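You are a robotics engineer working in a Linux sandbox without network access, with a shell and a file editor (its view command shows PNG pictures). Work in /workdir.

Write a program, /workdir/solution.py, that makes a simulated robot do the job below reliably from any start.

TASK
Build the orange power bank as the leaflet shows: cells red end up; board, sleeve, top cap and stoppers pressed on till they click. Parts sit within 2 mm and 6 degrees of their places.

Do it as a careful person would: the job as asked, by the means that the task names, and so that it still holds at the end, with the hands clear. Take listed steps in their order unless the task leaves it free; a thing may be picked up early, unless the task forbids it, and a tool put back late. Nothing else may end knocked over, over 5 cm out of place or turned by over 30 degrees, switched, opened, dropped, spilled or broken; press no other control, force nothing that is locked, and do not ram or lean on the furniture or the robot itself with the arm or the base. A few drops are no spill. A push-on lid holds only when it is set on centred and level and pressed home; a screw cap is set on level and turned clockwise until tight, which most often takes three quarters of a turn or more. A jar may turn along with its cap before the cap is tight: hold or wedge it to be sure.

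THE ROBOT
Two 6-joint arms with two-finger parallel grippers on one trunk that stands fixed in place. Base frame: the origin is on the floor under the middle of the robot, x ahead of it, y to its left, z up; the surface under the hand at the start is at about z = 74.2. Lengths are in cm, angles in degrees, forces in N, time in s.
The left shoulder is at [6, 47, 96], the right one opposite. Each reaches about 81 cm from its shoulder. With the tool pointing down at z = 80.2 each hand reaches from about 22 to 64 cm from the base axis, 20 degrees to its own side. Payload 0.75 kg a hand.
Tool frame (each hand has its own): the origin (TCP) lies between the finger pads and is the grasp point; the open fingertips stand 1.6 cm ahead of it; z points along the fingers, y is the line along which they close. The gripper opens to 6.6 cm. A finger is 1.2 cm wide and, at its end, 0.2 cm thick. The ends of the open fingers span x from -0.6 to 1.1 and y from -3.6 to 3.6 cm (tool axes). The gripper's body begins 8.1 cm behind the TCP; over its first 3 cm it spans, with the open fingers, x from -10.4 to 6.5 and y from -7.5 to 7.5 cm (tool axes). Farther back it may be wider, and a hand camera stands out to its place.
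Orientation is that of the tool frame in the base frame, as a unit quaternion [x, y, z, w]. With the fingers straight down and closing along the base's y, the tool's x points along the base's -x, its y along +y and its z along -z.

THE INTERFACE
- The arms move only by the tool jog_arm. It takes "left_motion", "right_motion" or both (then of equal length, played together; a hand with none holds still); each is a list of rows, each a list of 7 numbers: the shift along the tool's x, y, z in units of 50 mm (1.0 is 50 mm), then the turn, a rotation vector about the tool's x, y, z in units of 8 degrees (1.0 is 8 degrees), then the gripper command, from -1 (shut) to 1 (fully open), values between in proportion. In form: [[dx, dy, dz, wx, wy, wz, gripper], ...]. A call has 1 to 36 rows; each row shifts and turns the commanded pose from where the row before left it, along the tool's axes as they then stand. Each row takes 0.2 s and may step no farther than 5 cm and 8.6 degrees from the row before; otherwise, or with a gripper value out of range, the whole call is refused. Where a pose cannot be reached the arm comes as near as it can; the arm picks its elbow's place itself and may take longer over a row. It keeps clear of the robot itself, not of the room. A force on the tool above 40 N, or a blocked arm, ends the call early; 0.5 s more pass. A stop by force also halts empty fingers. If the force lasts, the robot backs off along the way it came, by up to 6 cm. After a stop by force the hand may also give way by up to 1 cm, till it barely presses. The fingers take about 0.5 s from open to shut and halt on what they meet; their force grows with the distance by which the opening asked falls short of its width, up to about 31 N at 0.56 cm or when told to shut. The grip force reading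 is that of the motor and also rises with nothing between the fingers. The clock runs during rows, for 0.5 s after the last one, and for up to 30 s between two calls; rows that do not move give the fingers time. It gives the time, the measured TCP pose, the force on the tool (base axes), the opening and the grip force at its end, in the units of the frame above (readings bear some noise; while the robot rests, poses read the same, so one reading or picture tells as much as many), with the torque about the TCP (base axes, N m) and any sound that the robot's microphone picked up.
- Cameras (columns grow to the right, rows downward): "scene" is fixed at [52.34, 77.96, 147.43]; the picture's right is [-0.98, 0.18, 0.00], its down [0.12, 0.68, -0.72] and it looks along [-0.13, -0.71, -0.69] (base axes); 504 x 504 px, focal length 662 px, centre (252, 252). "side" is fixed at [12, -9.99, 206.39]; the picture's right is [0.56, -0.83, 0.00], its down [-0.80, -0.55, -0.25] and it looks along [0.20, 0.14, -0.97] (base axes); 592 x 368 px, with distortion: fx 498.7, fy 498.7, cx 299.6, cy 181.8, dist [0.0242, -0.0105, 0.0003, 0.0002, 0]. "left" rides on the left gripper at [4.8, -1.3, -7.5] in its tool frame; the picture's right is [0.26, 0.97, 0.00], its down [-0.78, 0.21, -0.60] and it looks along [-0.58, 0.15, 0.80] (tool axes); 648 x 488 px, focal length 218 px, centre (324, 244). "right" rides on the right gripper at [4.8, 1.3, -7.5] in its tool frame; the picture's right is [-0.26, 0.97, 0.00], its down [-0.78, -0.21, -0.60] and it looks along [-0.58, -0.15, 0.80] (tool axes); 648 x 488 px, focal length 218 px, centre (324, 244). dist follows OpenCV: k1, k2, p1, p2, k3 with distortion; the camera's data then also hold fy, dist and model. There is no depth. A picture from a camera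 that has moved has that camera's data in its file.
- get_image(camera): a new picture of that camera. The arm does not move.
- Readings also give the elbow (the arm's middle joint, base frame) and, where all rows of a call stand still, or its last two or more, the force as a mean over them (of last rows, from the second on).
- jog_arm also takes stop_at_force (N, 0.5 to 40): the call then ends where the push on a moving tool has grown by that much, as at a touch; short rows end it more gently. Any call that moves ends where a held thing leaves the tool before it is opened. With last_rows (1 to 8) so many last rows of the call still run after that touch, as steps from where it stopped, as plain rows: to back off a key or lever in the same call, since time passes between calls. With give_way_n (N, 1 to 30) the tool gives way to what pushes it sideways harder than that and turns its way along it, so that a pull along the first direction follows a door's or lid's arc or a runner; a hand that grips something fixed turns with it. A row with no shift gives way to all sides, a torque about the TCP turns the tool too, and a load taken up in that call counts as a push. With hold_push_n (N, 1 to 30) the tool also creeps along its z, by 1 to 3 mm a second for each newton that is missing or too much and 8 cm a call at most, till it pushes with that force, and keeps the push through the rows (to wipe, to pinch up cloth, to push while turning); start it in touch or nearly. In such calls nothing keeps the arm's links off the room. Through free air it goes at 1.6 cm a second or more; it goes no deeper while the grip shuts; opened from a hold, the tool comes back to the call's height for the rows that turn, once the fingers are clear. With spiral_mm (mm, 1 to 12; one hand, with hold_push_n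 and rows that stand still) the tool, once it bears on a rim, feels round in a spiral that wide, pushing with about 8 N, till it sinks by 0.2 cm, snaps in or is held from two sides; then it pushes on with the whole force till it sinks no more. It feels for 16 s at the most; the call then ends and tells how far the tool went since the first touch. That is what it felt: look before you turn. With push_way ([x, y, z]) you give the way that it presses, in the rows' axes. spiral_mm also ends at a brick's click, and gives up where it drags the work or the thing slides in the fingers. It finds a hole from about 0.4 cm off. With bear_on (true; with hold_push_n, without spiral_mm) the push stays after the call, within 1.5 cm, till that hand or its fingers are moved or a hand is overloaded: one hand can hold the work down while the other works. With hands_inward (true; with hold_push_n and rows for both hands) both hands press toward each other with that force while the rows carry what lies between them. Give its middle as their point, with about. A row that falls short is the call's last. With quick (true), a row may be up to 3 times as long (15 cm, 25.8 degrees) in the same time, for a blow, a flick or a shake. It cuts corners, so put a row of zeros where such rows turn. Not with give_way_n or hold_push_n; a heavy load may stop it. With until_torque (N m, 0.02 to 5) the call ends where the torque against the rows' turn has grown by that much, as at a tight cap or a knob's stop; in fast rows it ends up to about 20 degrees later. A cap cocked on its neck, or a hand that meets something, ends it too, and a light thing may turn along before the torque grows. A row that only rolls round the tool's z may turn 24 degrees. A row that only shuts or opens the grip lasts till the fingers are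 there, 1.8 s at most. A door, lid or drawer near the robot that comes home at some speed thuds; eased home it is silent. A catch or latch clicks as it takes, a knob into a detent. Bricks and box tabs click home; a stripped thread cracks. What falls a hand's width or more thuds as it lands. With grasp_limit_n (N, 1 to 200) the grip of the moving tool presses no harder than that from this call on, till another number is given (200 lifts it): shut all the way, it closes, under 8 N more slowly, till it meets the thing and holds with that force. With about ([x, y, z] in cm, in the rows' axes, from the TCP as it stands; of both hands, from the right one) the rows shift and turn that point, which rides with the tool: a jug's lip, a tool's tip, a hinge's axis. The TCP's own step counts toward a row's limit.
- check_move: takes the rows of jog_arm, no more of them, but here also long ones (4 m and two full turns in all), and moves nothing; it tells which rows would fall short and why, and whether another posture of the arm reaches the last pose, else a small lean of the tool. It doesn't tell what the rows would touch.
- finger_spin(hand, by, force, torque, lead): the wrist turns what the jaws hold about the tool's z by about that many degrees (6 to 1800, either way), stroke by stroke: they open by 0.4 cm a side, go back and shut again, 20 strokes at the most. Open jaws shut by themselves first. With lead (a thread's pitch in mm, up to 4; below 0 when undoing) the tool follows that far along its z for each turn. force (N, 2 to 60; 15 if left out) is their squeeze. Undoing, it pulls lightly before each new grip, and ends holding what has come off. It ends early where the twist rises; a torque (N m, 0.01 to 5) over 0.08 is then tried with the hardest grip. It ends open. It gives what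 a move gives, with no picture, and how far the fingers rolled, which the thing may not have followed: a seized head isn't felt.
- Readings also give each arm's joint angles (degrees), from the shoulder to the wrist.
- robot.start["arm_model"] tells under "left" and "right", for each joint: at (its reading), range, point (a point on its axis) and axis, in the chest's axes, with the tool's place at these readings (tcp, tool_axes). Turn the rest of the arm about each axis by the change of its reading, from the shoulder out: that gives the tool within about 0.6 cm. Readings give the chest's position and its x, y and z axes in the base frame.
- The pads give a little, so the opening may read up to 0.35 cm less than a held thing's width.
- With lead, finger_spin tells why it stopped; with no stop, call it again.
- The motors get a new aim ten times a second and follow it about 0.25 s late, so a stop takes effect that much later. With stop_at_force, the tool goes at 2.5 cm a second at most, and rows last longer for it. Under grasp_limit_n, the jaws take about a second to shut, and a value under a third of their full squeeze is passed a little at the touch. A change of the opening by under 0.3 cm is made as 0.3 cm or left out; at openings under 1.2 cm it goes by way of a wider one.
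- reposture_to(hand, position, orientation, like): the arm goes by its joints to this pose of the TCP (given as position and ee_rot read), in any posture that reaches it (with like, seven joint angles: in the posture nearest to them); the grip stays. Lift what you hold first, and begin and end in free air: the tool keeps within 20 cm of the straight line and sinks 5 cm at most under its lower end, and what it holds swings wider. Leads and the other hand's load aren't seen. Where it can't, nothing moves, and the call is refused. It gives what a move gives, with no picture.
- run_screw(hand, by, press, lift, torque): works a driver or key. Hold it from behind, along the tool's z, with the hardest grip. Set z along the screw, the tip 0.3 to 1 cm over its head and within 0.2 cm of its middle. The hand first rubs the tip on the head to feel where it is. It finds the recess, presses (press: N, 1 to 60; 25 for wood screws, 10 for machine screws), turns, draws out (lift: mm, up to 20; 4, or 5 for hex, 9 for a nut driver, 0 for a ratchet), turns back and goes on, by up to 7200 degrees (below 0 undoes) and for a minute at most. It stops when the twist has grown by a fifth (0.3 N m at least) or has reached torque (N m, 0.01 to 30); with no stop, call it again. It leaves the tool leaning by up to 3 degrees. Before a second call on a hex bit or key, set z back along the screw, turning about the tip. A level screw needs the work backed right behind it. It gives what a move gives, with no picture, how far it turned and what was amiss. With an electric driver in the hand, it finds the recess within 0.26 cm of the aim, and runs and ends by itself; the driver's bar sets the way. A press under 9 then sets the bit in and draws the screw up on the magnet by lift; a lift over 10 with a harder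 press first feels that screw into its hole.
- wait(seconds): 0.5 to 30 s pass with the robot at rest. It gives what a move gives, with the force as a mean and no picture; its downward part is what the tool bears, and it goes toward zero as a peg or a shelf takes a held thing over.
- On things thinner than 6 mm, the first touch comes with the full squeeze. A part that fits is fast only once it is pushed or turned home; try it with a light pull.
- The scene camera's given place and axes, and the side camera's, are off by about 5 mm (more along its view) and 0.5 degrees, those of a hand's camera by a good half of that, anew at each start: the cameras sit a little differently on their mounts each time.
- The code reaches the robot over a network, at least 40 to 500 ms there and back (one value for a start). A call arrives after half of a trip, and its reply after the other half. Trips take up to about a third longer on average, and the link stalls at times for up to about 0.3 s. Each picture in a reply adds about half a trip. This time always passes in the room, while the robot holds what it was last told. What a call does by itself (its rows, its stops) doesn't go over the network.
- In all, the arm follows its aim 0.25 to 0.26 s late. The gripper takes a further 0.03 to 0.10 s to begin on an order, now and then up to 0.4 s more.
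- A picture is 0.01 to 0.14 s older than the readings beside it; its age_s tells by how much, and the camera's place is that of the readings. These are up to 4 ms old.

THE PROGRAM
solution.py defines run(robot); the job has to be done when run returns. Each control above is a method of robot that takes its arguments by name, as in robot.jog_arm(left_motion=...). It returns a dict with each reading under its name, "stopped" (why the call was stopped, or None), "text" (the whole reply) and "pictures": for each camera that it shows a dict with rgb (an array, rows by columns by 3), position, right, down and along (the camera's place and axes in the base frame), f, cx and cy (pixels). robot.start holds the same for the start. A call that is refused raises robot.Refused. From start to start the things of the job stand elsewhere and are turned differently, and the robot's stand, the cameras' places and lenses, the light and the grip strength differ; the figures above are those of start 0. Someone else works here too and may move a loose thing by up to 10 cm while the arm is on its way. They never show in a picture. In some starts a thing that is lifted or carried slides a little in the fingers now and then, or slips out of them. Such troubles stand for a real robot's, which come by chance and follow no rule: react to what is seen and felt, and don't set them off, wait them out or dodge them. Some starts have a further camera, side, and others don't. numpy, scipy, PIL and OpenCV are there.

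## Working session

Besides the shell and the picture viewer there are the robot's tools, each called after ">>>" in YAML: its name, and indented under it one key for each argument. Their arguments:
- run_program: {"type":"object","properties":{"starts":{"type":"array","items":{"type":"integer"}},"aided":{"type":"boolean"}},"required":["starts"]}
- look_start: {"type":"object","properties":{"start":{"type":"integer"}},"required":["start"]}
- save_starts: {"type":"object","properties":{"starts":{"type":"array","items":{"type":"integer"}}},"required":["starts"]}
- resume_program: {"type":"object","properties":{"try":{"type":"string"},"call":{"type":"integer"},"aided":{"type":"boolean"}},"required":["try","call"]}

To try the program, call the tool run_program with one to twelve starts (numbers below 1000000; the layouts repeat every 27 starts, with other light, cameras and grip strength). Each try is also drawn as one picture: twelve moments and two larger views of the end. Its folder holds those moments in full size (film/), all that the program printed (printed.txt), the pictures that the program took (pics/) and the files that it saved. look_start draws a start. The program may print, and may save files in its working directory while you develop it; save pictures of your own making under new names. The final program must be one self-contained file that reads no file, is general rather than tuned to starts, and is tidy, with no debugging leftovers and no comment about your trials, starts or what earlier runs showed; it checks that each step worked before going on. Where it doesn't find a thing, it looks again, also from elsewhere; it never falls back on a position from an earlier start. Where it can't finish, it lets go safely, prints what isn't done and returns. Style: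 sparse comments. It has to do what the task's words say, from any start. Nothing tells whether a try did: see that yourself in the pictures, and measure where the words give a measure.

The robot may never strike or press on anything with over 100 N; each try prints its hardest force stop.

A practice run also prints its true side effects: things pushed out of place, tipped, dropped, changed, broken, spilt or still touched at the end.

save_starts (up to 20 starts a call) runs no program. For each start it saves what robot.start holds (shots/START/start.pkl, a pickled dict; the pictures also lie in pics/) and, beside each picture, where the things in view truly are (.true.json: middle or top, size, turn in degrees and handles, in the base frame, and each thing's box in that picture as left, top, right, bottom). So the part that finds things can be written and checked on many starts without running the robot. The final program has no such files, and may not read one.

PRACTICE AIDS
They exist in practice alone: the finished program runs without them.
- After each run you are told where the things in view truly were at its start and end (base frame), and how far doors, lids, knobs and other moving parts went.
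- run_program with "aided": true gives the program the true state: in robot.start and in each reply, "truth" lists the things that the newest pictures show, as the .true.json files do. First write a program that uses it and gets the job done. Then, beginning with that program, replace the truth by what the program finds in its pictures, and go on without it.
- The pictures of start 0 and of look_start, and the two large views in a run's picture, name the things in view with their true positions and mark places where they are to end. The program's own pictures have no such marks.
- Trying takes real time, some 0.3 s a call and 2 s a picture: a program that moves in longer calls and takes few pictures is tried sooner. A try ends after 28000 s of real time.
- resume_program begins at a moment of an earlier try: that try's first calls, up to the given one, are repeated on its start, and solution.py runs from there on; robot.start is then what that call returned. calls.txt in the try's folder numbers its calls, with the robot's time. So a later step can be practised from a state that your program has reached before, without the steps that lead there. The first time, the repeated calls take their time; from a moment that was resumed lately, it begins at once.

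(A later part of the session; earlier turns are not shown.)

```bash
cd /workdir && awk '$1>=135 && $1<=300' runs/035_start153/lag.txt | sed -E 's/\s+/ /g; s/\[ /[/g' | awk 'NR%2==0' | cut -c1-90
```

```text
136 l [0.19 -0.45 -0.31 0.09 -0.59 -0.02] [41.23 24.22 81.82]
138 l [0.24 -0.31 -0.49 0.14 -0.3 -0.06] [41.19 24.21 81.35]
141 l [0.05 -0.62 0.84 0.11 -0.89 0.04] [53.61 48.54 84.61]
144 l [0.15 -2.3 0.63 0.01 -0.65 0.02] [53.71 46.55 85.95]
146 l [0.06 -0.6 -0.07 0.1 -0.53 -0.16] [53.93 46.55 83.96]
148 l [-0.32 -2.07 -0.13 0.13 -0.34 -0.19] [54.3 46.81 85.45]
150 l [-0.28 -0.77 0.83 0.12 -0.62 0.02] [53.33 46.83 83.48]
152 l [-0.15 -0.49 0.99 0.03 -1.12 -0.03] [53.43 46.84 81.41]
155 l [-0.13 -1.99 -0.41 0.19 -0.29 0.06] [54.14 46.84 85.22]
158 l [0.1 -0.46 0.42 0.13 -0.63 0.31] [54.18 35. 84.96]
161 l [0.11 -0.67 0.09 0.2 -0.92 -0.15] [55.41 34.76 82.06]
163 l [0.14 -0.38 0.21 0.16 -0.32 -0.14] [54.7 34.93 81.07]
166 l [-0.12 -0.52 0.11 0.16 -0.49 0.16] [57.88 43.97 86.64]
169 l [-0.17 -2.22 0.51 0.27 -0.79 -0.11] [56.11 44.19 86.08]
171 l [0.19 -0.57 0.48 0.15 -0.42 -0. ] [55.8 43.84 83.67]
173 l [0.12 -0.36 0.43 0.14 -0.71 0. ] [55.97 43.84 81.46]
176 l [0.13 -1.9 -0.6 0.11 -0.08 -0.11] [56.36 43.81 85.21]
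179 l [0.04 -1.08 0.65 0.41 -0.73 -0.73] [26.5 41.56 85.3 ]
182 l [0.16 0.06 -0.19 0.37 -0.72 -0.23] [26.97 41.13 81.77]
184 l [-0.19 0.22 0.2 0.49 -0.52 -0.49] [26.1 41.43 80.89]
186 l [0.12 -0.05 -0.24 0.42 -0.54 -0.51] [26.62 41.2 81.08]
190 l [-0.21 -1.16 -0.12 0.14 -0.18 0.15] [26.8 41.34 86.47]
193 l [-0.35 -1.23 0.47 0.4 -0.32 -0.37] [30.68 47.08 86.85]
197 l [0.27 -0.42 0.02 -0.21 -0.29 0.56] [29.27 35.87 86.33]
201 l [-0.36 -0.45 0.47 0.25 -0.76 -0.33] [38.77 22.46 81.98]
203 l [0.25 -0.32 -0.35 0.22 -0.35 -0.23] [39.03 21.91 81.38]
205 l [0.15 -0.66 0.19 0.14 -0.67 -0.02] [38.98 21.94 81.03]
207 l [-0.12 -1.97 -0.16 -0.14 -0.15 0.25] [39.16 22.33 86.4 ]
211 l [-0.14 -0.62 0.8 0.2 -0.68 -0.28] [38.81 22.63 82.01]
213 l [0.3 -0.71 0.23 -0.2 -0.57 0.05] [38.96 22.11 81.3 ]
215 l [-0.12 -2.01 0.9 0.03 -0.56 -0.05] [39.07 22.49 82.08]
217 l [-0.01 -2.12 0.03 0.3 -0.45 -0.34] [39.17 22.25 84.86]
221 l [0.1 -0.67 0.49 -0.27 -0.62 0.17] [55.69 41.93 85.1 ]
223 l [-0.26 -0.76 -0.14 0.1 -0.34 -0.13] [55.82 42.35 84.62]
225 l [-0.25 -0.85 -0.07 0.11 -0.31 -0.13] [56.14 42.31 84.27]
227 l [-0.28 -2.44 0.63 0.37 -0.4 -0.56] [55.91 42.27 86.39]
229 l [-0.28 -0.8 0.02 0.23 -0.55 -0.47] [56.18 42.25 84.28]
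231 l [-0.28 -0.84 0.7 0.11 -0.82 0.04] [55.92 42.29 82.91]
234 l [-0.01 -2.53 0.15 0.28 -0.53 -0.52] [56.2 41.6 86.54]
237 l [-0.06 -2.47 0.46 0.22 -0.74 -0.23] [55.91 41.32 88.99]
239 l [-0.27 -2.58 1.01 0.12 -0.83 -0.17] [56.25 42.36 86.38]
241 l [-0.36 -1.02 0.49 0.23 -0.64 -0.49] [56.23 42.42 84.12]
243 l [-0.37 -0.25 0.86 0.21 -0.74 -0.27] [55.94 42.45 82.65]
245 l [-0.31 0.57 1.37 0.06 -0.7 -0.28] [55.44 42.5 81.67]
247 l [-0.14 -2.68 0.36 0.24 -0.49 -0.25] [56.52 42.22 86.96]
250 l [-0.11 -2.38 0.5 0.05 -0.84 -0.24] [56.42 42.22 88.42]
252 l [-0.23 -2.64 0.94 0.11 -0.68 -0.4 ] [56.19 42.23 86.39]
254 l [0.26 -0.74 0.24 0.1 -0.76 0. ] [56.23 42.05 84.13]
256 l [0.15 -0.4 1.12 -0. -0.73 -0.21] [55.88 42.02 82.65]
258 l [0.15 0.83 1.83 0.05 -0.88 -0.19] [55.16 42.1 81.23]
260 l [-0.06 -1.75 0.67 0.1 -0.66 -0.12] [56.38 42.15 84.03]
262 l [-0.06 -2.65 0.36 0.1 -0.37 -0.25] [56.57 42.12 88.41]
266 l [-0.06 -1.08 1.16 0.26 -0.98 0.31] [45.37 1.39 82.26]
268 l [0.39 -1.6 1.53 0.15 -1.38 0.12] [45.4 0.62 81.74]
270 l [0.36 -3.36 1.87 0.14 -1.56 0.1 ] [45.53 0.37 83.49]
272 l [0.29 -3.37 1.78 0.16 -1.3 0.01] [45.44 0.48 83.44]
274 l [0.28 -2.9 0.06 -0.03 -0.34 -0.01] [45.35 0.51 86.3 ]
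278 l [0.07 -1.28 1.7 0.32 -1.36 -0.46] [55.21 45.37 85.39]
280 l [-0.28 -0.97 0.51 0.14 -0.81 -0.44] [55.61 45.79 84.86]
282 l [-0.27 -0.75 0.42 0.11 -0.59 -0.31] [55.63 45.9 84.24]
284 l [-0.12 -1.05 0.79 0.2 -0.69 -0.34] [55.63 45.91 83.49]
287 l [-0.01 -1.05 1.04 0.22 -0.58 -0.37] [55.32 45.89 82.91]
289 l [-0.3 -2.43 -0.2 -0.04 -0.04 -0.23] [56.5 46.86 89.18]
293 l [-0.05 -2.41 0.87 0.11 -0.56 -0.2 ] [55.28 45.73 87.86]
296 l [-0.31 -1.01 0.6 0.15 -1.04 -0.3 ] [55.92 46.36 83.43]
298 l [0.19 -0.4 1.43 0.45 -0.66 -0.38] [55.21 46.05 82.4 ]
300 l [0.28 -0.07 1.62 0.62 -0.51 -0.32] [54.96 45.83 82.01]
```

```bash
cd /workdir && W=140 ./lg 035_start153 "== restage carrier left 11.9" 8; echo; W=140 ./lg 035_start153 "== cell 5 4.9" 100 | grep -v "hint stopper"
```

```text
== restage carrier left 11.9 [55.62 20.37 74.2 ] -> [56.   44.75 74.2 ] [0. 0. 1.] lean 6 skew 0
  see carrier #23 [-0.   -0.01  0.05] [-0.1 -0.1  0. ] 0.87 191
  grip [-0.03  0.01 -0.06] [-0.16 -0.07  0.28] 5.07 33.3
!!  carrier the fingers missed the carrier
   at call 56
     hint carrier [55.63 20.36 75.49] [-0.  0.  1.] 0.80 721
  site 13.468219476707665
== restage carrier left 12.9 [55.63 20.36 74.29] -> [56.   44.75 74.2 ] [0. 0. 1.] lean 18 skew 0

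== cell 5 4.9 [27.25 41.97 74.2 ] lean 6 1.8 0.0
  see cell #52 [0.01 0.06 0.01] [ 0.2 -0.  -0. ] 0.55 92
  grip [-0.06  0.   -0.06] [-0.05 -0.1   0.07] 1.7 32.7
  held cell #53 [0.02 0.03 0.09] [ 0.  -0.3 -0. ] 0.42 65
!!  cell 5 the cell did not come up with the hand
   at call 188
  held cell #54 [0.01 0.03 0.09] [ 0.  -0.1 -0. ] 0.40 65
  put (array([39.5 , 22.25, 74.2 ]), array([0., 0., 1.]))
  held cell #59 [0.   0.03 0.08] [ 0.2 -0.4 -0. ] 0.72 65
  see cell #60 [ 0.   -0.02  0.02] [-0.   0.2 -0. ] 0.67 91
== cell 5 4.5 [39.51 22.26 74.22] lean 6 1.8 0.0
  see cell #61 [-0.02  0.01  0.02] [-0.   0.1 -0. ] 0.71 92
  grip [0.13 0.   0.09] [0.04 0.27 0.23] 1.7 33.5
  held cell #62 [ 0.01 -0.06  0.03] [-1.1  0.3 -0. ] 0.79 69
  held cell #63 [ 0.04  0.03 -0.11] [-0.   0.1  0. ] 0.86 68
  stack stack #63 [-0.04  0.02  0.02] [ 0.  -0.   0.1] 0.57 397
  above [ 0.04 -0.06  0.02]
  enter [ 0.   -0.05  0.07] [-6.6  0.6  0.7]
  lower [-0.06  0.05  1.04] [-0.6  0.1  2.4]
  held cell #64 [-0.04 -0.04  0.01] [-0.6  0.5  0. ] 0.69 56
  seen [-0.08 -0.15  1.05 -0.63  1.28  0.29]
  stack stack #65 [0.05 0.04 0.  ] [ 0.  -0.   0.4] 0.61 357
  placed cell #65 [-0.21 -0.3   0.5 ] [-1.2  0.8  0.1] 0.73 77
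   push 6 [-3.  -0.4 13.7] [-0.05 -0.   -0.03] 0.67 False
   push 8 [ 1.2 -1.2 17.9] [ 0.02  0.01 -0.03] 0.66 False
  pushed 0.38 [ 8.9 -0.9  1.5] False
  stack stack #66 [ 0.02 -0.03  0.  ] [ 0.  -0.   0.1] 0.58 373
  placed cell #66 [-0.16 -0.25  0.5 ] [-1.2  0.9 -0.2] 0.74 75
   push 6 [-3.9  0.7 14.5] [-0.05  0.01 -0.01] 0.68 False
   push 12 [ 1.6  0.  22.1] [-0.07  0.05 -0.03] 0.66 False
   push 18 [ 3.7  0.8 27.3] [-0.04  0.05 -0.03] 0.66 False
  pushed 0.37 [ 1.5 -0.4  2.1] False
  stack stack #67 [0.04 0.01 0.01] [ 0.  -0.   0.1] 0.57 375
  placed cell #67 [ 0.1  -0.12  0.  ] [-0.6 -1.1  0.2] 0.66 69
#### done 6 call 263 t 502.3
== cell 6 5.2 [46.21  0.72 74.2 ] lean 12 1.8 0.0
  see cell #68 [-0.01 -0.01  0.01] [-0.1  0.2 -0. ] 0.68 101
  grip [ 0.05 -0.13  0.03] [-0.08 -0.06  0.09] 1.7 32.9
  held cell #69 [-0.01  0.05  0.02] [ 0.4 -0.5 -0. ] 0.74 73
  held cell #70 [0.04 0.03 0.06] [ 0.1  0.3 -0.1] 0.72 75
  stack stack #70 [ 0.02 -0.15  0.02] [-0.  -0.  -0.7] 0.49 505
  above [ 0.07 -0.03 -0.01]
  enter [ 0.01  0.15 -0.01] [-8.6  0.4  0.4]
  lower [-0.17 -0.09  1.07] [-4.5  0.1  1.8]
  held cell #71 [0.14 0.2  0.36] [-0.   0.3  0.1] 0.61 64
  seen [ 0.04  0.37  1.43 -0.07  0.98  0.34]
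  stack stack #72 [-0.16 -0.07  0.  ] [-0.   0.   1.2] 0.50 409
  placed cell #72 [0.38 0.53 1.1 ] [ 0.5 -0.4  0.9] 0.71 92
== cell 6 5.1 [57.05 47.11 75.78] lean 6 1.8 0.0
  see cell #73 [-0.57 -0.69 -0.02] [-0.   0.1  0. ] 0.52 75
  see cell #74 [-0.03 -0.05 -0.02] [-0.1  0.1  0. ] 0.55 75
  grip [0.09 0.06 0.39] [ 0.09  0.68 -0.54] 0.0 25.9
!!  cell 6 the fingers missed the cell
   at call 304
     hint cell [56.31 46.59 78.96] [-0.   -0.03  1.  ] 0.23 285
     hint cell [56.8  46.76 78.04] [ 0.03 -0.02  1.  ] 0.54 269
     hint cell [56.74 46.64 79.85] [-0.02 -0.01 -1.  ] 0.32 185
     hint cell [60.44 43.21 74.9 ] [-1. -0. -0.] 0.02 200
     hint cell [50.49 43.46 76.2 ] [-1.   -0.   -0.01] 0.08 199
     hint cell [52.01 42.8  82.26] [-0.99 -0.   -0.14] 0.12 321
     hint cell [53.75 44.98 82.06] [-0.99 -0.   -0.13] 0.14 320
     hint cell [52.88 42.3  82.  ] [-0.99  0.   -0.13] 0.12 313
     hint cell [51.99 41.29 81.28] [-0.36 -0.   -0.93] 0.12 256
     hint cell [54.86 41.2  78.97] [-0.35 -0.03 -0.94] 0.09 170
     hint cell [53.08 41.44 80.46] [-0.14  0.02 -0.99] 0.06 209
     hint cell [52.74 41.83 80.34] [-0.25  0.12 -0.96] 0.13 209
     hint cell [52.13 41.3  81.45] [-0.26  0.12 -0.96] 0.12 270
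     hint cell [56.81 40.84 82.55] [-0.16  0.   -0.99] 0.12 245
   push 6 [-6.8  0.6 16.1] [ 0.01  0.   -0.05] 0.67 False
  pushed 0.43 [-5.1  0.1 -0.3] False
  stack stack #79 [0.11 0.05 0.02] [ 0.   0.  -0.4] 0.56 421
  placed cell #79 [-0.01 -0.03  0.1 ] [-1.2 -0.2  0.2] 0.71 70
   push 6 [-9.6  0.3 17.2] [-0.02  0.04 -0.04] 0.68 False
   push 12 [-1.7 -0.9 24.2] [-0.    0.03 -0.02] 0.70 False
   push 16 [ 0.6  0.7 27.7] [ 0.03  0.03 -0.04] 0.68 False
  pushed 0.42 [0.7 0.5 1.1] False
  stack stack #80 [0.09 0.   0.02] [ 0.  0. -0.] 0.57 416
  placed cell #80 [ 0.05 -0.03  0.  ] [-1.1 -0.2  0.3] 0.68 70
#### done 7 call 339 t 657.8
== contact frame 3.6 [26.78  9.05 74.19] lean 0 4.7 0.0
  see frame #81 [-0.    0.    0.07] [-0.3  0.4  0.2] 0.83 204
  grip [ 0.    0.08 -0.04] [-0.13 -0.08 -0.34] 4.59 32.7
  held frame #82 [-0.03 -0.05  0.01] [-0.3  0.1  0.4] 0.82 181
  held frame #83 [ 0.   -0.   -0.01] [0.9 0.7 0.1] 0.62 179
  stack stack #83 [-0.03  0.    0.03] [0.  0.  0.1] 0.53 427
  above [-0.03  0.02 -0.  ]
  enter [0.21 0.   0.29] [-10.    0.3   3.1]
  lower [-0.07  0.26  0.25] [ 1.3 -1.2  7.9]
  held frame #84 [-0.   -0.01  0.02] [ 0.7  0.1 -0.1] 0.55 180
  seen [ 0.26  0.06  0.27  0.53 -0.07  0.16]
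  placed frame #85 [0.04 0.   0.11] [ 1.4 -1.3 -0.2] 0.71 205
   push 2 [-3.3  1.1 12.1] [-0.03 -0.01  0.  ] 0.64 False
   push 6 [-2.6 -0.5 17.1] [-0.02 -0.01 -0.  ] 0.63 False
  pushed 0.36 [-1.1 -0.6  2.5] False
  placed frame #86 [ 0.1  -0.    0.11] [ 1.4 -1.7 -0.2] 0.72 204
   push 6 [ 1.9  0.2 18.9] [ 0.01  0.03 -0.02] 0.65 False
   push 12 [ 2.4 -0.5 24.4] [-0.02  0.   -0.03] 0.64 False
   push 16 [ 0.8 -0.2 26.5] [ 0.01  0.01 -0.03] 0.64 False
  pushed 0.37 [-1.8  0.9  0.9] False
  placed frame #87 [ 0.25 -0.07  0.02] [ 0.  -0.  -0.2] 0.68 204
```

```bash
cd /workdir && W=140 ./lg 035_start150 "== stopper 1" 36; echo; W=140 ./lg 035_start155 "== stopper 2 5.4" 90 | grep -v "hint stopper" | grep -vE "^  (stack|above)"; grep -B4 "not seen in the fingers" runs/035_start146/log.txt runs/035_start155/log.txt | cut -c1-140
```

```text
== stopper 1 3.6 [32.54 26.13 74.22] lean 0 1.8 0.0
  see stopper #106 [ 0.04 -0.03 -0.01] [-0.  -0.1  0.1] 0.90 43
  grip [-0.09  0.03  0.  ] [0.29 0.07 0.17] 1.62 33.1
  held stopper #107 [-0.31  0.31  0.71] [ 0.4  0.3 -0.3] 0.94 32
  stack stack #107 [0.   0.02 0.02] [0.  0.  0.1] 0.72 106
  above [ 0.23 -0.12  0.42]
  enter [ 0.24 -0.13  1.1 ] [-4.9  4.2 19.3]
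  held stopper #108 [ 0.   -0.    0.02] [0.8 0.8 0.1] 0.76 33
  stack stack #108 [ 0.29 -0.24  0.01] [0. 0. 0.] 0.72 102
  above [ 0.33 -0.16  0.73]
  enter [ 0.51 -0.33  1.44] [-8.   6.6 15.4]
  rise 0.25
  held stopper #109 [-0.    0.01  0.02] [ 1.4  1.3 -0.1] 0.72 33
  stack stack #109 [ 0.28 -0.18  0.  ] [ 0.   0.  -0.7] 0.73 108
  above [ 0.22 -0.15  0.5 ]
  enter [ 0.22 -0.17  1.2 ] [-1.9  2.2 16.3]
  held stopper #110 [ 0.35 -0.22 -0.86] [-3.2 -3.   0.2] 0.96 35
  stack stack #110 [ 0.05 -0.04  0.02] [ 0.   0.  -0.2] 0.73 106
  above [ 0.07  0.02 -0.03]
  enter [ 0.11 -0.04  0.4 ] [-11.3   9.4   2.9]
  held stopper #111 [ 0.   -0.   -0.01] [-0.3 -0.2  0.1] 0.93 35
  stack stack #111 [ 0.01 -0.02  0.01] [ 0. -0.  0.] 0.72 109
  above [-0.02  0.1   0.04]
  enter [0.05 0.03 0.38] [-8.6  7.4  1.2]
  lower [ 0.05 -0.07  0.27] [-2.9  3.6  3.3]
  held stopper #112 [-0.    0.    0.02] [-0.  -0.1  0. ] 0.91 35
  seen [ 0.02  0.08  0.53 -0.08 -0.12  0.09]
   push 6 [ 7.2 -5.9 12.2] [ 0.02 -0.04 -0.28] 0.30 False
   push 12 [ 4.6 -3.8 16. ] [-0.01 -0.03 -0.31] 0.27 False
   push 18 [ 0.5  1.3 19.5] [-0.02 -0.03 -0.37] 0.21 False
   push 24 [ 3.9 -3.  24.3] [-0.03 -0.03 -0.44] 0.14 False
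   TEXT heard: snap
   push 28 [ 1.4 -0.4 25.6] [-0.1  0.1 -0.7] -0.12 True
  stack stack #113 [-0.12  0.03 -0.  ] [ 0.   0.  -0.2] 0.74 113
  placed stopper #113 [-0.02 -0.03  0.  ] [-0.  -0.   0.3] 0.90 48
#### done 12 call 595 t 942.6

== stopper 2 5.4 [36.24  0.54 74.16] lean 12 1.0 0.0
  see stopper #97 [0.03 0.04 0.  ] [-0.2  0.2  2. ] 0.87 60
  grip [ 0.05 -0.12 -0.01] [ 0.33 -0.19  0.18] 0.84 32.9
  held stopper #98 [0.01 0.03 0.01] [ 4.1 -2.3  0. ] 0.37 20
!!  stopper 2 the stopper is not seen in the fingers
   at call 427
  held stopper #99 [0.01 0.02 0.01] [ 4.  -2.3 -0.1] 0.40 20
  put (array([41.45, 14.75, 74.2 ]), array([0., 0., 1.]))
  held stopper #104 [-0.03  0.01 -0.13] [-1.5  0.1  0.2] 0.74 24
  see stopper #105 [ 0.05 -0.08 -0.01] [ 0.1 -0.3 -0.5] 0.87 58
== stopper 2 2.4 [41.64 14.48 74.16] lean 0 1.8 0.0
  see stopper #110 [-0.03 -0.01  0.01] [ 0.1 -0.1 -1. ] 0.73 56
  grip [ 0.05 -0.05  0.07] [ 0.    0.23 -0.14] 1.62 33.6
  held stopper #111 [ 0.01 -0.01  0.08] [0.9 1.7 0.1] 0.94 32
  enter [-0.   -0.06  0.52] [-4.5  9.2  7.6]
  held stopper #112 [-0.01  0.01 -0.01] [ 1.   1.  -0.6] 0.88 35
  enter [ 0.03 -0.07  0.61] [-4.5  9.3 10.9]
  rise 0.09
  held stopper #113 [ 0.01  0.01 -0.  ] [ 0.2 -0.1 -0.1] 0.90 35
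  enter [ 0.03 -0.17  0.46] [-6.2  9.6  9.5]
  held stopper #114 [ 0.01  0.   -0.01] [ 0.3  0.1 -0.3] 0.91 35
  enter [ 0.07 -0.16  0.51] [-3.5  8.7 10.2]
  held stopper #115 [ 0.01 -0.   -0.02] [ 0.2  0.1 -0. ] 0.92 35
  enter [ 0.11 -0.27  0.61] [-5.8  9.6  9.8]
  held stopper #116 [-0.02  0.01 -0.1 ] [-0.2 -0.6 -0. ] 0.90 35
  enter [ 0.07 -0.04  0.51] [-5.6  8.9  8.8]
  held stopper #117 [ 0.02 -0.02 -0.03] [-0.3 -0.3  0.3] 0.93 35
  enter [ 0.03 -0.12  0.49] [-5.9 10.4  9. ]
!!  stopper 2 the stopper does not go in
   at call 526
  held stopper #118 [-0.01  0.   -0.01] [0.2 0.6 0.3] 0.92 36
  put (array([41.45, 14.75, 74.2 ]), array([0., 0., 1.]))
  held stopper #123 [ 0.06 -0.06 -0.12] [-1.7 -1.5  0.4] 0.82 36
  see stopper #124 [-0.07  0.02  0.  ] [-0.  -0.1 -0.7] 0.75 49
== stopper 2 2.3 [41.35 14.86 74.16] lean 0 1.8 0.0
  see stopper #129 [ 0.   -0.01  0.  ] [ 0.  -0.1 -1.3] 0.75 56
  grip [-0.11  0.03  0.04] [-0.15  0.   -0.34] 1.62 33.0
  held stopper #130 [-0.05  0.04 -0.09] [ 1.4  2.  -0.4] 0.93 34
  enter [ 0.03 -0.19  0.62] [-4.4 10.  10.2]
  held stopper #131 [-0.   -0.02 -0.02] [ 0.2  0.3 -0.3] 0.93 36
  enter [ 0.02 -0.12  0.59] [-4.6 10.4 11.9]
  rise 0.07
  held stopper #132 [-0.02  0.01  0.03] [ 0.3  0.3 -0.3] 0.93 36
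  enter [ 0.08 -0.18  0.56] [-2.9  9.6  9.7]
  held stopper #133 [-0.01  0.   -0.1 ] [-0.4 -0.6  0.4] 0.94 35
  enter [ 0.07 -0.14  0.58] [-4.1  9.7  9.5]
  held stopper #134 [-0.01 -0.01 -0.02] [ 0.1  0.3 -0.1] 0.96 37
  enter [ 0.07 -0.06  0.2 ] [-5.4  8.3  3.8]
  lower [0.03 0.05 0.19] [-1.7  2.6  8.9]
  held stopper #135 [-0.02  0.01  0.05] [0.6 1.6 0.4] 0.92 28
  seen [-0.09 -0.02  0.31  1.02  1.65  0.37]
   push 6 [-2.5  4.  15. ] [ 0.   -0.02 -0.05] 0.49 False
   TEXT heard: snap
   push 12 [ 0.  -0.7 21.2] [ 0.    0.01 -0.18] 0.36 True
  placed stopper #136 [-0.05 -0.05  0.  ] [ 0.  -0.   0.5] 0.76 55
#### done 13 call 625 t 1228.8
runs/035_start146/log.txt-  lower [-0.44  0.48  1.43] [-0.6 -0.1  3.2]
runs/035_start146/log.txt-  held cell #50 [1.41 1.53 0.77] [ 27.4 -27.5   0.1] 0.82 76
runs/035_start146/log.txt-  seen [  3.5    2.93   2.93  27.54 -27.85   0.1 ]
runs/035_start146/log.txt-  held cell #51 [ 0.03 -0.01  0.06] [-0.6  0.1  0. ] 0.35 74
runs/035_start146/log.txt:!!  cell 5 the cell is not seen in the fingers
--
runs/035_start155/log.txt-  grip [ 0.03 -0.03  0.08] [-0.03  0.15  0.37] 1.71 33.4 bias [[-0.29  0.08  0.1   0.09 -0.57 -0.26]
runs/035_start155/log.txt- [-0.05  0.31  0.04  0.06 -0.62 -0.19]]
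runs/035_start155/log.txt-  held cell #54 [-0.08 -0.04  0.02] [0.4 0.5 0. ] 0.93 71
runs/035_start155/log.txt-  held cell #55 [-0.04  0.01  0.02] [ 0.1  0.6 -0. ] 0.42 69
runs/035_start155/log.txt:!!  cell 6 the cell is not seen in the fingers
--
runs/035_start155/log.txt-  see stopper #97 [0.03 0.04 0.  ] [-0.2  0.2  2. ] 0.87 60
runs/035_start155/log.txt-  grip [ 0.05 -0.12 -0.01] [ 0.33 -0.19  0.18] 0.84 32.9 bias [[-0.12 -0.11 -0.6  -0.08  0.01  0.15]
runs/035_start155/log.txt- [-0.15  0.01 -0.45 -0.09 -0.07  0.11]]
runs/035_start155/log.txt-  held stopper #98 [0.01 0.03 0.01] [ 4.1 -2.3  0. ] 0.37 20
runs/035_start155/log.txt:!!  stopper 2 the stopper is not seen in the fingers
```

```bash
cd /workdir; ls; wc -l src/*; cp -r src /tmp/src_035; cat build.py
```

```text
__pycache__
build.py
dev
lg
mont.py
pics
runs
shots
sm
solution.py
src
src_v1
start0
v
      0 src/__pycache__
    128 src/a_geom.py
    104 src/b_kin.py
    162 src/c_arm.py
    269 src/d_shapes.py
    224 src/e_vision.py
    162 src/f_calib.py
    251 src/g_plan.py
    203 src/h_hand.py
    426 src/i_table.py
    436 src/j_task.py
   2365 total
import re,glob,sys
dbg='dbg' in sys.argv
out=[]
for f in sorted(glob.glob('src/[a-j]_*.py')):
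    for l in open(f).read().splitlines():
        if l.endswith('#DEV'): continue
        if l.endswith('#DBG') and not dbg: continue
        out.append(l)
s='\n'.join(out)+'\n'
s=re.sub(r'\n{4,}','\n\n\n',s)
if dbg:
    s="import sys; sys.path.insert(0,'/workdir/dev')\nfrom harness import *\n"+s+'''
_run=run
def run(robot):
    global PX
    PX=Proxy(robot); t0=time.process_time()
    try: _run(PX)
    except SystemExit as e: print(e)
    finally: print('END calls',PX.n,'t',PX.last.get('t'),'cpu %.0f'%(time.process_time()-t0))
FAILS=[0]
def failing(builder):
    FAILS[0]+=1; note('   at call',PX.n)
    if FAILS[0]>=%d or PX.n>%d: raise SystemExit('too many failures')
PF=eval(%r);RNG=[];FUMBLED=collections.Counter()
def fumble(hand,path):
    if not hand.held: return False
    if not RNG: RNG.append(np.random.default_rng(int(abs(hand.errors).sum()*1e6)))
    name=hand.held.shape.name
    if FUMBLED[id(hand.held)] or RNG[0].random()>=PF.get(name,0): return False
    FUMBLED[id(hand.held)]+=1;k=RNG[0].integers(1,len(path)+1)
    hand.follow(path[:k]);note('~~ FUMBLE',name,pos(hand.pose@hand.hold@shift(*hand.held.shape.middle)),'stack',pos(hand.table.stack) if hand.table.built() else None)
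    hand.grip=min(hand.opening+1.0,WIDE)
    if k<len(path): hand.follow(path[k:k+3])
    else: hand.set_grip(hand.grip)
    hand.line(raised(hand.pose,1.5));hand.set_grip(0);FAILS[0]-=1
    return True
def checkpoint(builder, done):
    note('#### done',done,'call',PX.n,'t',PX.last.get('t'));tb=builder.table
    if done==0: pickle.dump((builder.left.errors,tb.mat,tb.grey,[(s.pose,s.half,s.radius) for s in tb.room],[(s.pose,s.half,s.radius) for s in tb.foams],[(p.shape.name,p.pose) for p in tb.parts]),open('table.pkl','wb'))
'''.replace('%r',repr(sys.argv[4] if len(sys.argv)>4 else '{}')).replace('>=%d','>='+sys.argv[2]).replace('>%d','>'+sys.argv[3])
open('solution.py','w').write(s)
print(len(s.splitlines()),'lines')wc: src/__pycache__: Is a directory
```

```bash
cd /workdir; cat src/j_task.py
```

```text
from i_table import *  #DEV


# ---------------------------------------------------------------- the job

# What each part is lined up with.
GUIDES = {CELL: (CARRIER, CELL), FRAME: (CARRIER, CELL), BOARD: (FRAME,), SLEEVE: (FRAME, BOARD),
          CAP: (SLEEVE,), STOPPER: (CAP, SLEEVE)}
# How the fingertips push on each part: their opening, the height of the face, and their yaws.
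PUSHES = {CELL: (0, 6.5, range(0, 360, 45)), FRAME: (2.2, 0.8, (0, 180)), BOARD: (2.2, 0.16, (0, 180)),
          SLEEVE: (5.9, 8.7, (35, 145, 215, 325)), CAP: (3.0, 1.0, (0, 180)), STOPPER: (0, 1.2, (90, 270))}
# Turns about x and y, in degrees, from which a part that lies the wrong way may be let fall the last bit.
TIPS = {CELL: [(0, 180), (0, 120), (0, 140)], STOPPER: [(0, 70), (0, 110), (20, 0)],
        **dict.fromkeys((FRAME, BOARD, CAP), [(0, 180), (0, 25), (0, 50), (0, 62), (0, 72), (25, 0), (50, 0)])}


def releases(part):
    """The attitudes in which a part may be put down."""
    rolls = np.arange(0, 360, 45 if part.shape is CELL else 180) * DEG
    tips = [turn(0, x * DEG) @ turn(1, y * DEG) for x, y in TIPS.get(part.shape, []) if part.pose[2, 2] < 0.7]
    return [lie @ turn(2, roll) for lie in KIT[part.shape].lies + tips for roll in (rolls if abs(lie[2, 2]) < 0.99 else [0])]


def seats_of(step):
    """The seat, turned in all the ways in which the part looks the same."""
    return step.seat @ turn(2, np.arange(0, 360, 15 if step.shape is CELL else 180) * DEG)


class Builder:
    def __init__(self, robot):
        self.table = Table()
        self.left, self.right = (Hand(robot, side, self.table) for side in ("left", "right"))
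        self.hand = self.right
        self.first_views = []
        self.right_ready = self.sunk = False

    def use(self, hand):
        if hand is not self.hand:
            self.hand.park()
            self.hand = hand
        return hand

    def prepare(self):
        """Calibrates the left arm and finds the parts."""
        table, hand = self.table, self.use(self.left)
        for lift in (0, 4, 8):
            views = hand.survey(lift * DEG)
            self.first_views += views
            try:
                calibrate(hand, self.first_views)
            except Failed:
                continue
            table.parts = []
            table.find_room(views)
            for shape in (SLEEVE, CELL, CARRIER, CAP):
                table.find(shape, views)
            if len(table.parts) >= 5:
                recalibrate(hand, self.first_views, table.parts)
                table.levelled = True
                table.update(views)
                return self.check_stoppers()
        raise Failed("the parts were not found")

    def check_stoppers(self):
        """Has a close look at each stopper that is in doubt, and seeks another where one proves false."""
        for _ in range(6):
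            for part in [part for part in self.table.loose(STOPPER) if not part.checked][:1]:
                self.table.inspect(part, self.use(self.left).look_round(pos(part.middle), 4.0, 4))
                self.table.find(STOPPER, self.table.views)

    def fetch(self, shape):
        """The loose parts of this shape. Where there are none, it looks for them again."""
        for lift in (6, 9, 12, None):
            if shape is STOPPER:
                self.check_stoppers()
            if self.table.loose(shape):
                return self.table.loose(shape)
            if lift:
                self.table.ruled_out = []
                self.table.update(self.use(self.left).survey(lift * DEG))
        raise Failed(f"no {shape.name} is to be found")

    def plan_install(self, step, part, pose):
        return plan_move(self.left, Part(part.shape, pose), self.table.stack @ seats_of(step), self.table.solids(part),
                         True, {CELL: (0, 0.6, 1.25), STOPPER: (0, 0.15)}.get(step.shape, (0,)))

    def spots_for(self, hand, part):
        """Poses in which the hand may let the part go for the left one, their costs, and which leave it upright."""
        places, costs = self.table.free_spots(part, [self.left.shoulder] + [hand.shoulder] * (hand is self.right))
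        if not len(places):
            raise Failed("there is no room on the mat")
        index, yaw = grid(range(len(places)), range(0, 360, 15)).T
        shape, solids, found = part.shape, self.table.solids(part), []
        for lie in releases(part):
            goals = lying(shape, lie, places[index].T, yaw * DEG)
            fall = inv(goals[0]) @ resting(shape, goals[0])
            cost = costs[index] + prospects(self.left, shape, goals @ fall, solids) + 8 * norm(untwist(fall)[3:])
            cost += crowding(clearance(goals @ fall, [(shape.surface, 0.6)], solids))
            for pose in part.dead_ends:
                cost[norm(gap(pose, goals @ fall) / np.repeat([6, 25 * DEG], 3)) < 1] = np.inf
            found.append((goals, cost, (goals @ fall)[:, 2, 2] > 0.7))
        return [np.concatenate(column) for column in zip(*found)]

    def best_move(self, part):
        """The best way to bring a part into easy reach, or to stand it up: the hand, and its plan."""
        best = self.left, Plan(np.inf, None, None)
        for hand, extra in ((self.left, 0), (self.right, 4)):
            if best[1].cost > extra + 4:
                goals, costs, _ = self.spots_for(hand, part)
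                plan = plan_move(hand, part, goals, self.table.solids(part), False, goal_costs=costs + extra)
                if plan.cost < best[1].cost:
                    best = hand, plan._replace(goal=resting(part.shape, goals[plan.goal]))
        return best

    def plan_restage(self, step, part):
        """The best move after which the part stands, or lies so that it can be stood up or built in."""
        for _ in range(8):
            hand, plan = self.best_move(part)
            if plan.grasp is None or plan.goal[2, 2] > 0.7 or hand is self.right:
                break
            goals, costs, upright = self.spots_for(hand, part)
            useful = upright | (plan.goal[2, 2] < -0.7) & (goals[:, 2, 2] > -0.5)
            onward = plan_move(hand, Part(part.shape, plan.goal), goals[useful], self.table.solids(part), False,
                               goal_costs=costs[useful])
            if min(onward.cost, self.plan_install(step, part, plan.goal).cost) < np.inf:
                break
            part.dead_ends.append(plan.goal)
        return hand, plan

    def restage(self, part, hand, plan):
        note("== restage", part.shape.name, hand.side, "%.1f" % plan.cost, pos(part.pose), "->", pos(plan.goal), plan.goal[2, :3], "lean %.0f skew %.0f" % (np.arccos(-(part.pose @ plan.grasp.pose)[2, 2]) / DEG, plan.grasp.skew / DEG))  #DBG
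        self.use(hand)
        if hand is self.right and not self.right_ready:
            calibrate(hand, hand.survey(6 * DEG), self.first_views)
            note("   right", hand.cal_info[:2], hand.errors / ERROR_SPREAD)  #DBG
            self.right_ready = True
        else:
            part.dead_ends.append(part.pose)
            hand.pick(part, plan.grasp)
            self.put_away(hand)

    def guides(self, step):
        return [part for part in self.table.built() if part.shape in GUIDES[step.shape]]

    def see_stack(self, parts, view):
        """Follows the stack where it has slid to, by some of its parts. Tells whether it was seen."""
        shape, pose, others = merged(parts), self.table.stack, self.table.solids(*parts)
        spread = [0.5, 0.5, 0.015, 0.001, 0.001, 0.1]
        result = fit(shape, pose, [view], spread, others, 0.45)
        if result.support < 0.55:
            shifts = grid(span(0.9, 0.1), span(0.9, 0.1), [0])
            result = max(result, locate(shape, variants(shape, pose, span(9, 3)), shifts, 0.1, [view], spread, others),
                         key=merit)
        show(view, shape, result, others, "stack", pose)  #DBG
        if result.support < 0.42 or result.count < 25:
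            return False
        self.table.move_stack(result.pose)
        return True

    def lookout(self, step, over):
        """A pose near the one over the seat from which the stack is seen past the held part."""
        hand, shape = self.left, merged(self.guides(step))
        offsets = grid((0, -2, -4, -6), span(8, 4), (0, 2.0, 5.0)) @ turn(2, yaw_of(over))[:3, :3].T
        poses = shift(*offsets.T) @ over
        room = clearance(poses, hand.clouds(), self.table.solids(hand.held), MAT_Z)
        costs = strain(hand, poses) / 20 + norm(offsets) / 14 + np.interp(room, [0.2, 1.0], [20, 0])
        others = self.table.solids(hand.held, *self.guides(step))
        for k in np.flatnonzero(costs < costs.min() + 2):
            held = [solid.moved(poses[k] @ hand.hold) for solid in hand.held.shape.solids]
            view = hand.view.moved_to(poses[k])
            points, along = edges_in_sight(shape, self.table.stack, view, others + held)[:2]
            ends = view.project(apply(self.table.stack, np.array([points, points + along])))
            costs[k] -= np.log(np.minimum(norm(ends[1] - ends[0]) / 5, 1).sum() + 10)
        return poses[costs.argmin()]

    def enter(self, step, seat, aside):
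        """Lines the held part up over its seat, or that far aside, and starts it in. Tells how far short it stopped."""
        hand = self.left
        hand.travel(self.lookout(step, raised(self.table.stack @ seat, step.above + 1.3) @ inv(hand.hold)))
        if not hand.see_held():
            raise Failed(f"the {step.shape.name} is not seen in the fingers")
        if not self.see_stack(self.guides(step), hand.view):
            raise Failed("the stack is not where it was")
        across = unit(hand.pose[:3, 1] * [1, 1, 0])
        goal, point = shift(*aside @ np.array([np.cross(across, UP), across])) @ self.table.stack @ seat, pos(hand.hold)
        offsets = grid(span(0.5, 0.5), span(0.5, 0.5), [step.above + 1.5])
        poses = shift(*offsets.T) @ goal @ inv(hand.hold)
        room = clearance(poses, hand.clouds(), self.table.solids(hand.held), enough=0.85)
        hand.travel(poses[(room - norm(offsets[:, :2]) / 10).argmax()], margin=0.6)
        for _ in range(3):
            miss = hand.close_in(raised(goal, step.entry + 0.2) @ inv(hand.hold), point, -UP, 0.09)
            if norm(miss[:2]) < 0.12:
                break
        note("  above", miss)  #DBG
        depth = min(step.entry + 0.1, 0.5)
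        miss = hand.nudge(point, pos(raised(goal, step.entry - depth)), learn=0)
        note("  enter", miss, hand.force)  #DBG
        return miss[2]

    def lower(self, step, seat):
        """Takes the part down to its seat, or as far as the fingers have room."""
        hand = self.left
        depths = np.arange(0.15, pos(hand.pose @ hand.hold)[2] - pos(self.table.stack @ seat)[2] + 0.15, 0.15)
        if step.shape is CELL and len(depths):
            room = clearance(raised(hand.pose, -depths), hand_clouds(hand.opening + 0.5), self.table.solids(hand.held))
            depths = depths[np.minimum.accumulate(room) > 0.08]
        if len(depths):
            hand.sink(depths[-1])
        note("  lower", pos(inv(self.table.stack @ seat) @ hand.pose @ hand.hold), hand.force)  #DBG

    def offset(self, step, part):
        """The seat that is turned most like the part, and the part's shift and turn from it."""
        seats = seats_of(step)
        gaps = gap(self.table.stack @ seats, part.pose)
        k = norm(gaps[:, 3:]).argmin()
        return seats[k], gaps[k]

    def is_home(self, step):
        return self.left.snapped if step.clicks else self.sunk

    def is_started(self, step, part, rise=0.0):
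        """Whether the part is in its seat, if not yet home."""
        off = self.offset(step, part)[1] - rise * np.eye(6)[2]
        if self.is_home(step):
            return norm(off[:3]) < 1.2
        return (norm(off[:2]) < 0.6 and -0.5 < off[2] < max(step.entry - 0.25, 0.38)
                and norm(off[3:5]) < 10 * DEG and abs(off[5]) < 10 * DEG)

    def start_in(self, step, seat):
        """Tries the held part on its seat and beside it till it goes in. Tells how much too high the arm reads there."""
        hand, rise = self.left, 0.0

        def draw_out():
            hand.line(raised(hand.pose, MAT_Z + seat[2, 3] + step.entry + 1 - pos(hand.pose @ hand.hold)[2]))

        for tries, aside in enumerate(np.array([(0, 0), (0, 0), (0.15, 0), (-0.15, 0), (0, 0.13), (0, -0.13)])):
            if tries == 1 and step.shape in (CAP, STOPPER):  # They sink in so little that the rim has to be felt.
                rise = np.clip(self.enter(step, seat, np.array([0.5, 0.5])) - 0.52, -0.05, 0.25)
                note("  rise %.2f" % rise)  #DBG
                draw_out()
            if self.enter(step, raised(seat, rise), aside) < 0.39:
                self.lower(step, raised(seat, rise))
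                hand.see_held()
                note("  seen", self.offset(step, hand.held)[1] / np.r_[1, 1, 1, DEG, DEG, DEG])  #DBG
                if self.is_started(step, hand.held, rise):
                    return rise
            draw_out()
        raise Failed(f"the {step.shape.name} does not go in")

    def install(self, step, part, plan):
        hand, seat = self.use(self.left), seats_of(step)[plan.goal]
        note("==", step.name, "%.1f" % plan.cost, pos(part.pose), "lean %.0f" % (np.arccos(-plan.grasp.pose[2, 2]) / DEG), plan.grasp.width, plan.grasp.cost)  #DBG
        self.sunk, level = False, MAT_Z + seat[2, 3]
        hand.pick(part, plan.grasp)
        level += self.start_in(step, seat)
        if step.clicks:
            hand.press(pos(hand.hold), level - 0.3, 28)
        self.sunk = pos(part.pose)[2] < level + 0.2
        hand.release(0.6 if step.shape is CELL else 1.2)
        self.see_placed(step, part)

    def see_placed(self, step, part):
        """Checks that the part is in its seat, once the fingers are off it."""
        views, others, home = [self.left.look()], self.table.solids(part), self.is_home(step)
        socketed = step.shape in (CELL, STOPPER)
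        if socketed:
            self.see_stack(self.guides(step), views[0])
        seat, off = self.offset(step, part)
        pose = self.table.stack @ seat
        heights = [0] if home else np.arange(0, max(off[2], 0) + 0.1, 0.1)
        if step.shape is STOPPER and not home:  # One picture cannot tell whether it stands on the cap.
            views, heights = views + self.left.look_round(pos(pose), 5.0, 2), np.arange(0, 0.65, 0.1)
        tilt = 0.002 if home and step.shape is not CELL else 0.04
        result = locate(step.shape, [pose], grid(span(0.6, 0.1), span(0.6, 0.1), heights), 0.1, views,
                        [0.3, 0.3, 0.02, tilt, tilt, 0.1], others)
        show(views[0], part.shape, result, others, "placed", pose)  #DBG
        seen = result.support > 0.45
        part.pose = result.pose if seen else pose
        if socketed and norm(gap(pose, part.pose)[:2]) < 0.45:
            part.pose = raised(pose, max(pos(part.pose)[2] - pos(pose)[2], 0))
        if not seen and not (home and step.clicks):
            self.sunk = False
            raise Failed(f"the {step.shape.name} is not seen in its seat")

    def push(self, step, part, force, slack):
        """Pushes the part home with the fingertips, and feels whether it stands within the slack of its height."""
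        hand, (opening, face, yaws) = self.use(self.left), PUSHES[step.shape]
        poses = placed(*apply(part.pose, face * UP)[0], yaw_of(part.pose) + np.array(yaws) * DEG) @ DOWN @ shift(*-TIP)
        goal = poses[(strain(hand, poses) + norm(gap(hand.pose, poses)[:, 3:]) / 5).argmin()]
        level, hand.target = MAT_Z + step.seat[2, 3] + face, part
        hand.set_grip(opening)
        hand.travel(raised(goal, 2.2), margin=0.5)
        hand.close_in(raised(goal, 0.6), TIP, -UP)
        hand.sink(hand.place_of(TIP)[2] - level + 0.1)
        hand.press(TIP, level - 0.3, force)
        note("  pushed %.2f" % (hand.place_of(TIP)[2] - level), hand.force, hand.snapped)  #DBG
        self.sunk = abs(hand.place_of(TIP)[2] - level) < slack
        hand.line(raised(hand.pose, 2))
        hand.grip = WIDE
        hand.line(raised(hand.pose, 1.5))
        self.see_placed(step, part)

    def finish(self, step, part):
        """Gets a part that is in its seat home."""
        for force, slack in zip((28, 35) if step.clicks else (16, 28), (0.3, 0.55)):
            if not self.is_home(step):
                self.push(step, part, force, slack)
        if not self.is_home(step):
            return False
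        part.seat = self.offset(step, part)[0]
        self.table.move_stack(self.table.stack if step.shape in (CELL, STOPPER) else part.pose @ inv(part.seat))
        self.left.snapped = self.sunk = False
        return True

    def mark_lanes(self):
        """Notes where the hand will have to come down low to take up the parts that follow the cells."""
        table, everything = self.table, self.table.parts
        table.parts = [part for part in everything if part.shape not in (CARRIER, CELL)]
        for part in table.parts:
            with contextlib.suppress(Failed):
                grasp = self.best_move(part)[1].grasp
                if grasp is not None:
                    cloud = np.vstack([cloud for cloud, _ in hand_clouds(grasp.opening)])
                    points = apply(part.pose @ grasp.pose @ shift(z=[0, -BACK_OFF]), cloud).reshape(-1, 3)
                    table.lanes.append((1.5 if part.pose[2, 2] > 0.7 else 11, points[points[:, 2] < MAT_Z + 10.5]))
        table.parts = everything

    def set_carrier(self):
        """The carrier stays where it is unless there is a much better place to build."""
        carrier = self.fetch(CARRIER)[0]
        if not self.table.lanes:
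            self.mark_lanes()

        def drawback(pose):
            return self.table.site_costs(pos(pose)[None, :2], self.left.shoulder)[0]

        note("  site", drawback(carrier.pose))  #DBG
        if drawback(carrier.pose) > 4 and carrier.moves < 4:
            hand, plan = self.plan_restage(STEPS[0], carrier)
            if plan.grasp is not None and drawback(plan.goal) < drawback(carrier.pose) - 3:
                self.restage(carrier, hand, plan)
                return False
        carrier.seat = np.eye(4)
        self.table.move_stack(carrier.pose)
        return True

    def advance(self, step):
        """Takes the step one move further. Tells whether it is done."""
        if step.shape is CARRIER:
            return self.set_carrier()
        parts = self.fetch(step.shape)
        started = [part for part in parts if self.is_started(step, part)][:1]
        if started and self.finish(step, *started):
            return True
        plans = [(self.plan_install(step, part, part.pose), part) for part in started or parts]
        for direct, part in sorted(plans, key=lambda entry: entry[0].cost):
            if direct.cost > 8:
                hand, plan = self.plan_restage(step, part)
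                if plan.grasp is not None and (direct.grasp is None or
                                               plan.cost + self.plan_install(step, part, plan.goal).cost < direct.cost):
                    self.restage(part, hand, plan)
                    return False
            if direct.grasp is not None:
                self.install(step, part, direct)
                return False
        self.table.give = min(self.table.give + 0.25, 0.5)
        raise Failed(f"the {step.shape.name} cannot be reached")

    def recover(self):
        """Looks at what has become of the part in hand, and puts it down if it is still held."""
        hand, table = self.hand, self.table
        if hand.held and not hand.see_held() and not hand.pinching():
            hand.held.pose, hand.held = resting(hand.held.shape, hand.held.pose), None
        doubted = hand.target if hand.target in table.parts and hand.target.seat is None and not hand.held else None
        place = pos(doubted.middle) if doubted else hand.place_of(TIP)
        hand.line(raised(hand.pose, 2.5))
        if not hand.held:
            hand.set_grip(WIDE)
        views = hand.look_round(np.r_[place[:2], MAT_Z + 1], 13, 4)
        if doubted and not hand.snapped:
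            table.forget(doubted)
        table.update(views, hand.held)
        if hand.held:
            self.put_away(hand)

    def put_away(self, hand):
        """Puts the held part down where it can best be taken up again, given how it sits in the fingers."""
        part = hand.held
        for drop in (0, 0, 0.4, 0.4, 1.0):
            goals, costs, _ = self.spots_for(hand, part)
            if hand.grasp.skew:
                costs[norm(goals[:, 2, :3] - part.pose[2, :3]) > 0.5] = np.inf
            goals = raised(goals, drop)
            k = best_goal(hand, goals @ inv(hand.hold), hand.opening, costs, self.table.solids(part))[1]
            note("  put", k is not None and (pos(goals[k]), goals[k][2, :3]))  #DBG
            if k is not None and hand.put_down(goals[k]):
                return
        raise Failed(f"the {part.shape.name} cannot be put down")

    def do(self, step):
        trouble, troubled, self.table.give = "it did not go home", False, 0.0
        for _ in range(14):
            try:
                if troubled:
                    self.recover()
                troubled = False
                if self.advance(step):
                    return
            except Failed as failure:
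                trouble, troubled = failure, True
                note("!! ", step.name, failure); failing(self)  #DBG
        raise Failed(trouble)

    def clear_away(self):
        for action in ([self.put_away] if self.hand.held else []) + [Hand.park]:
            try:
                action(self.hand)
            except Failed as failure:
                print(f"While clearing the hand: {failure}.")


def run(robot):
    builder, done = Builder(robot), 0
    try:
        builder.prepare()
        checkpoint(builder, 0)  #DBG
        for step in STEPS:
            builder.do(step)
            done += 1
            checkpoint(builder, done)  #DBG
        print("The power bank is built.")
    except Failed as failure:
        print(f"Stopped: {failure}. Not done: {', '.join(step.name for step in STEPS[done:])}.")
    builder.clear_away()
def checkpoint(builder, done): pass  #DBG
def failing(builder): pass  #DBG
```

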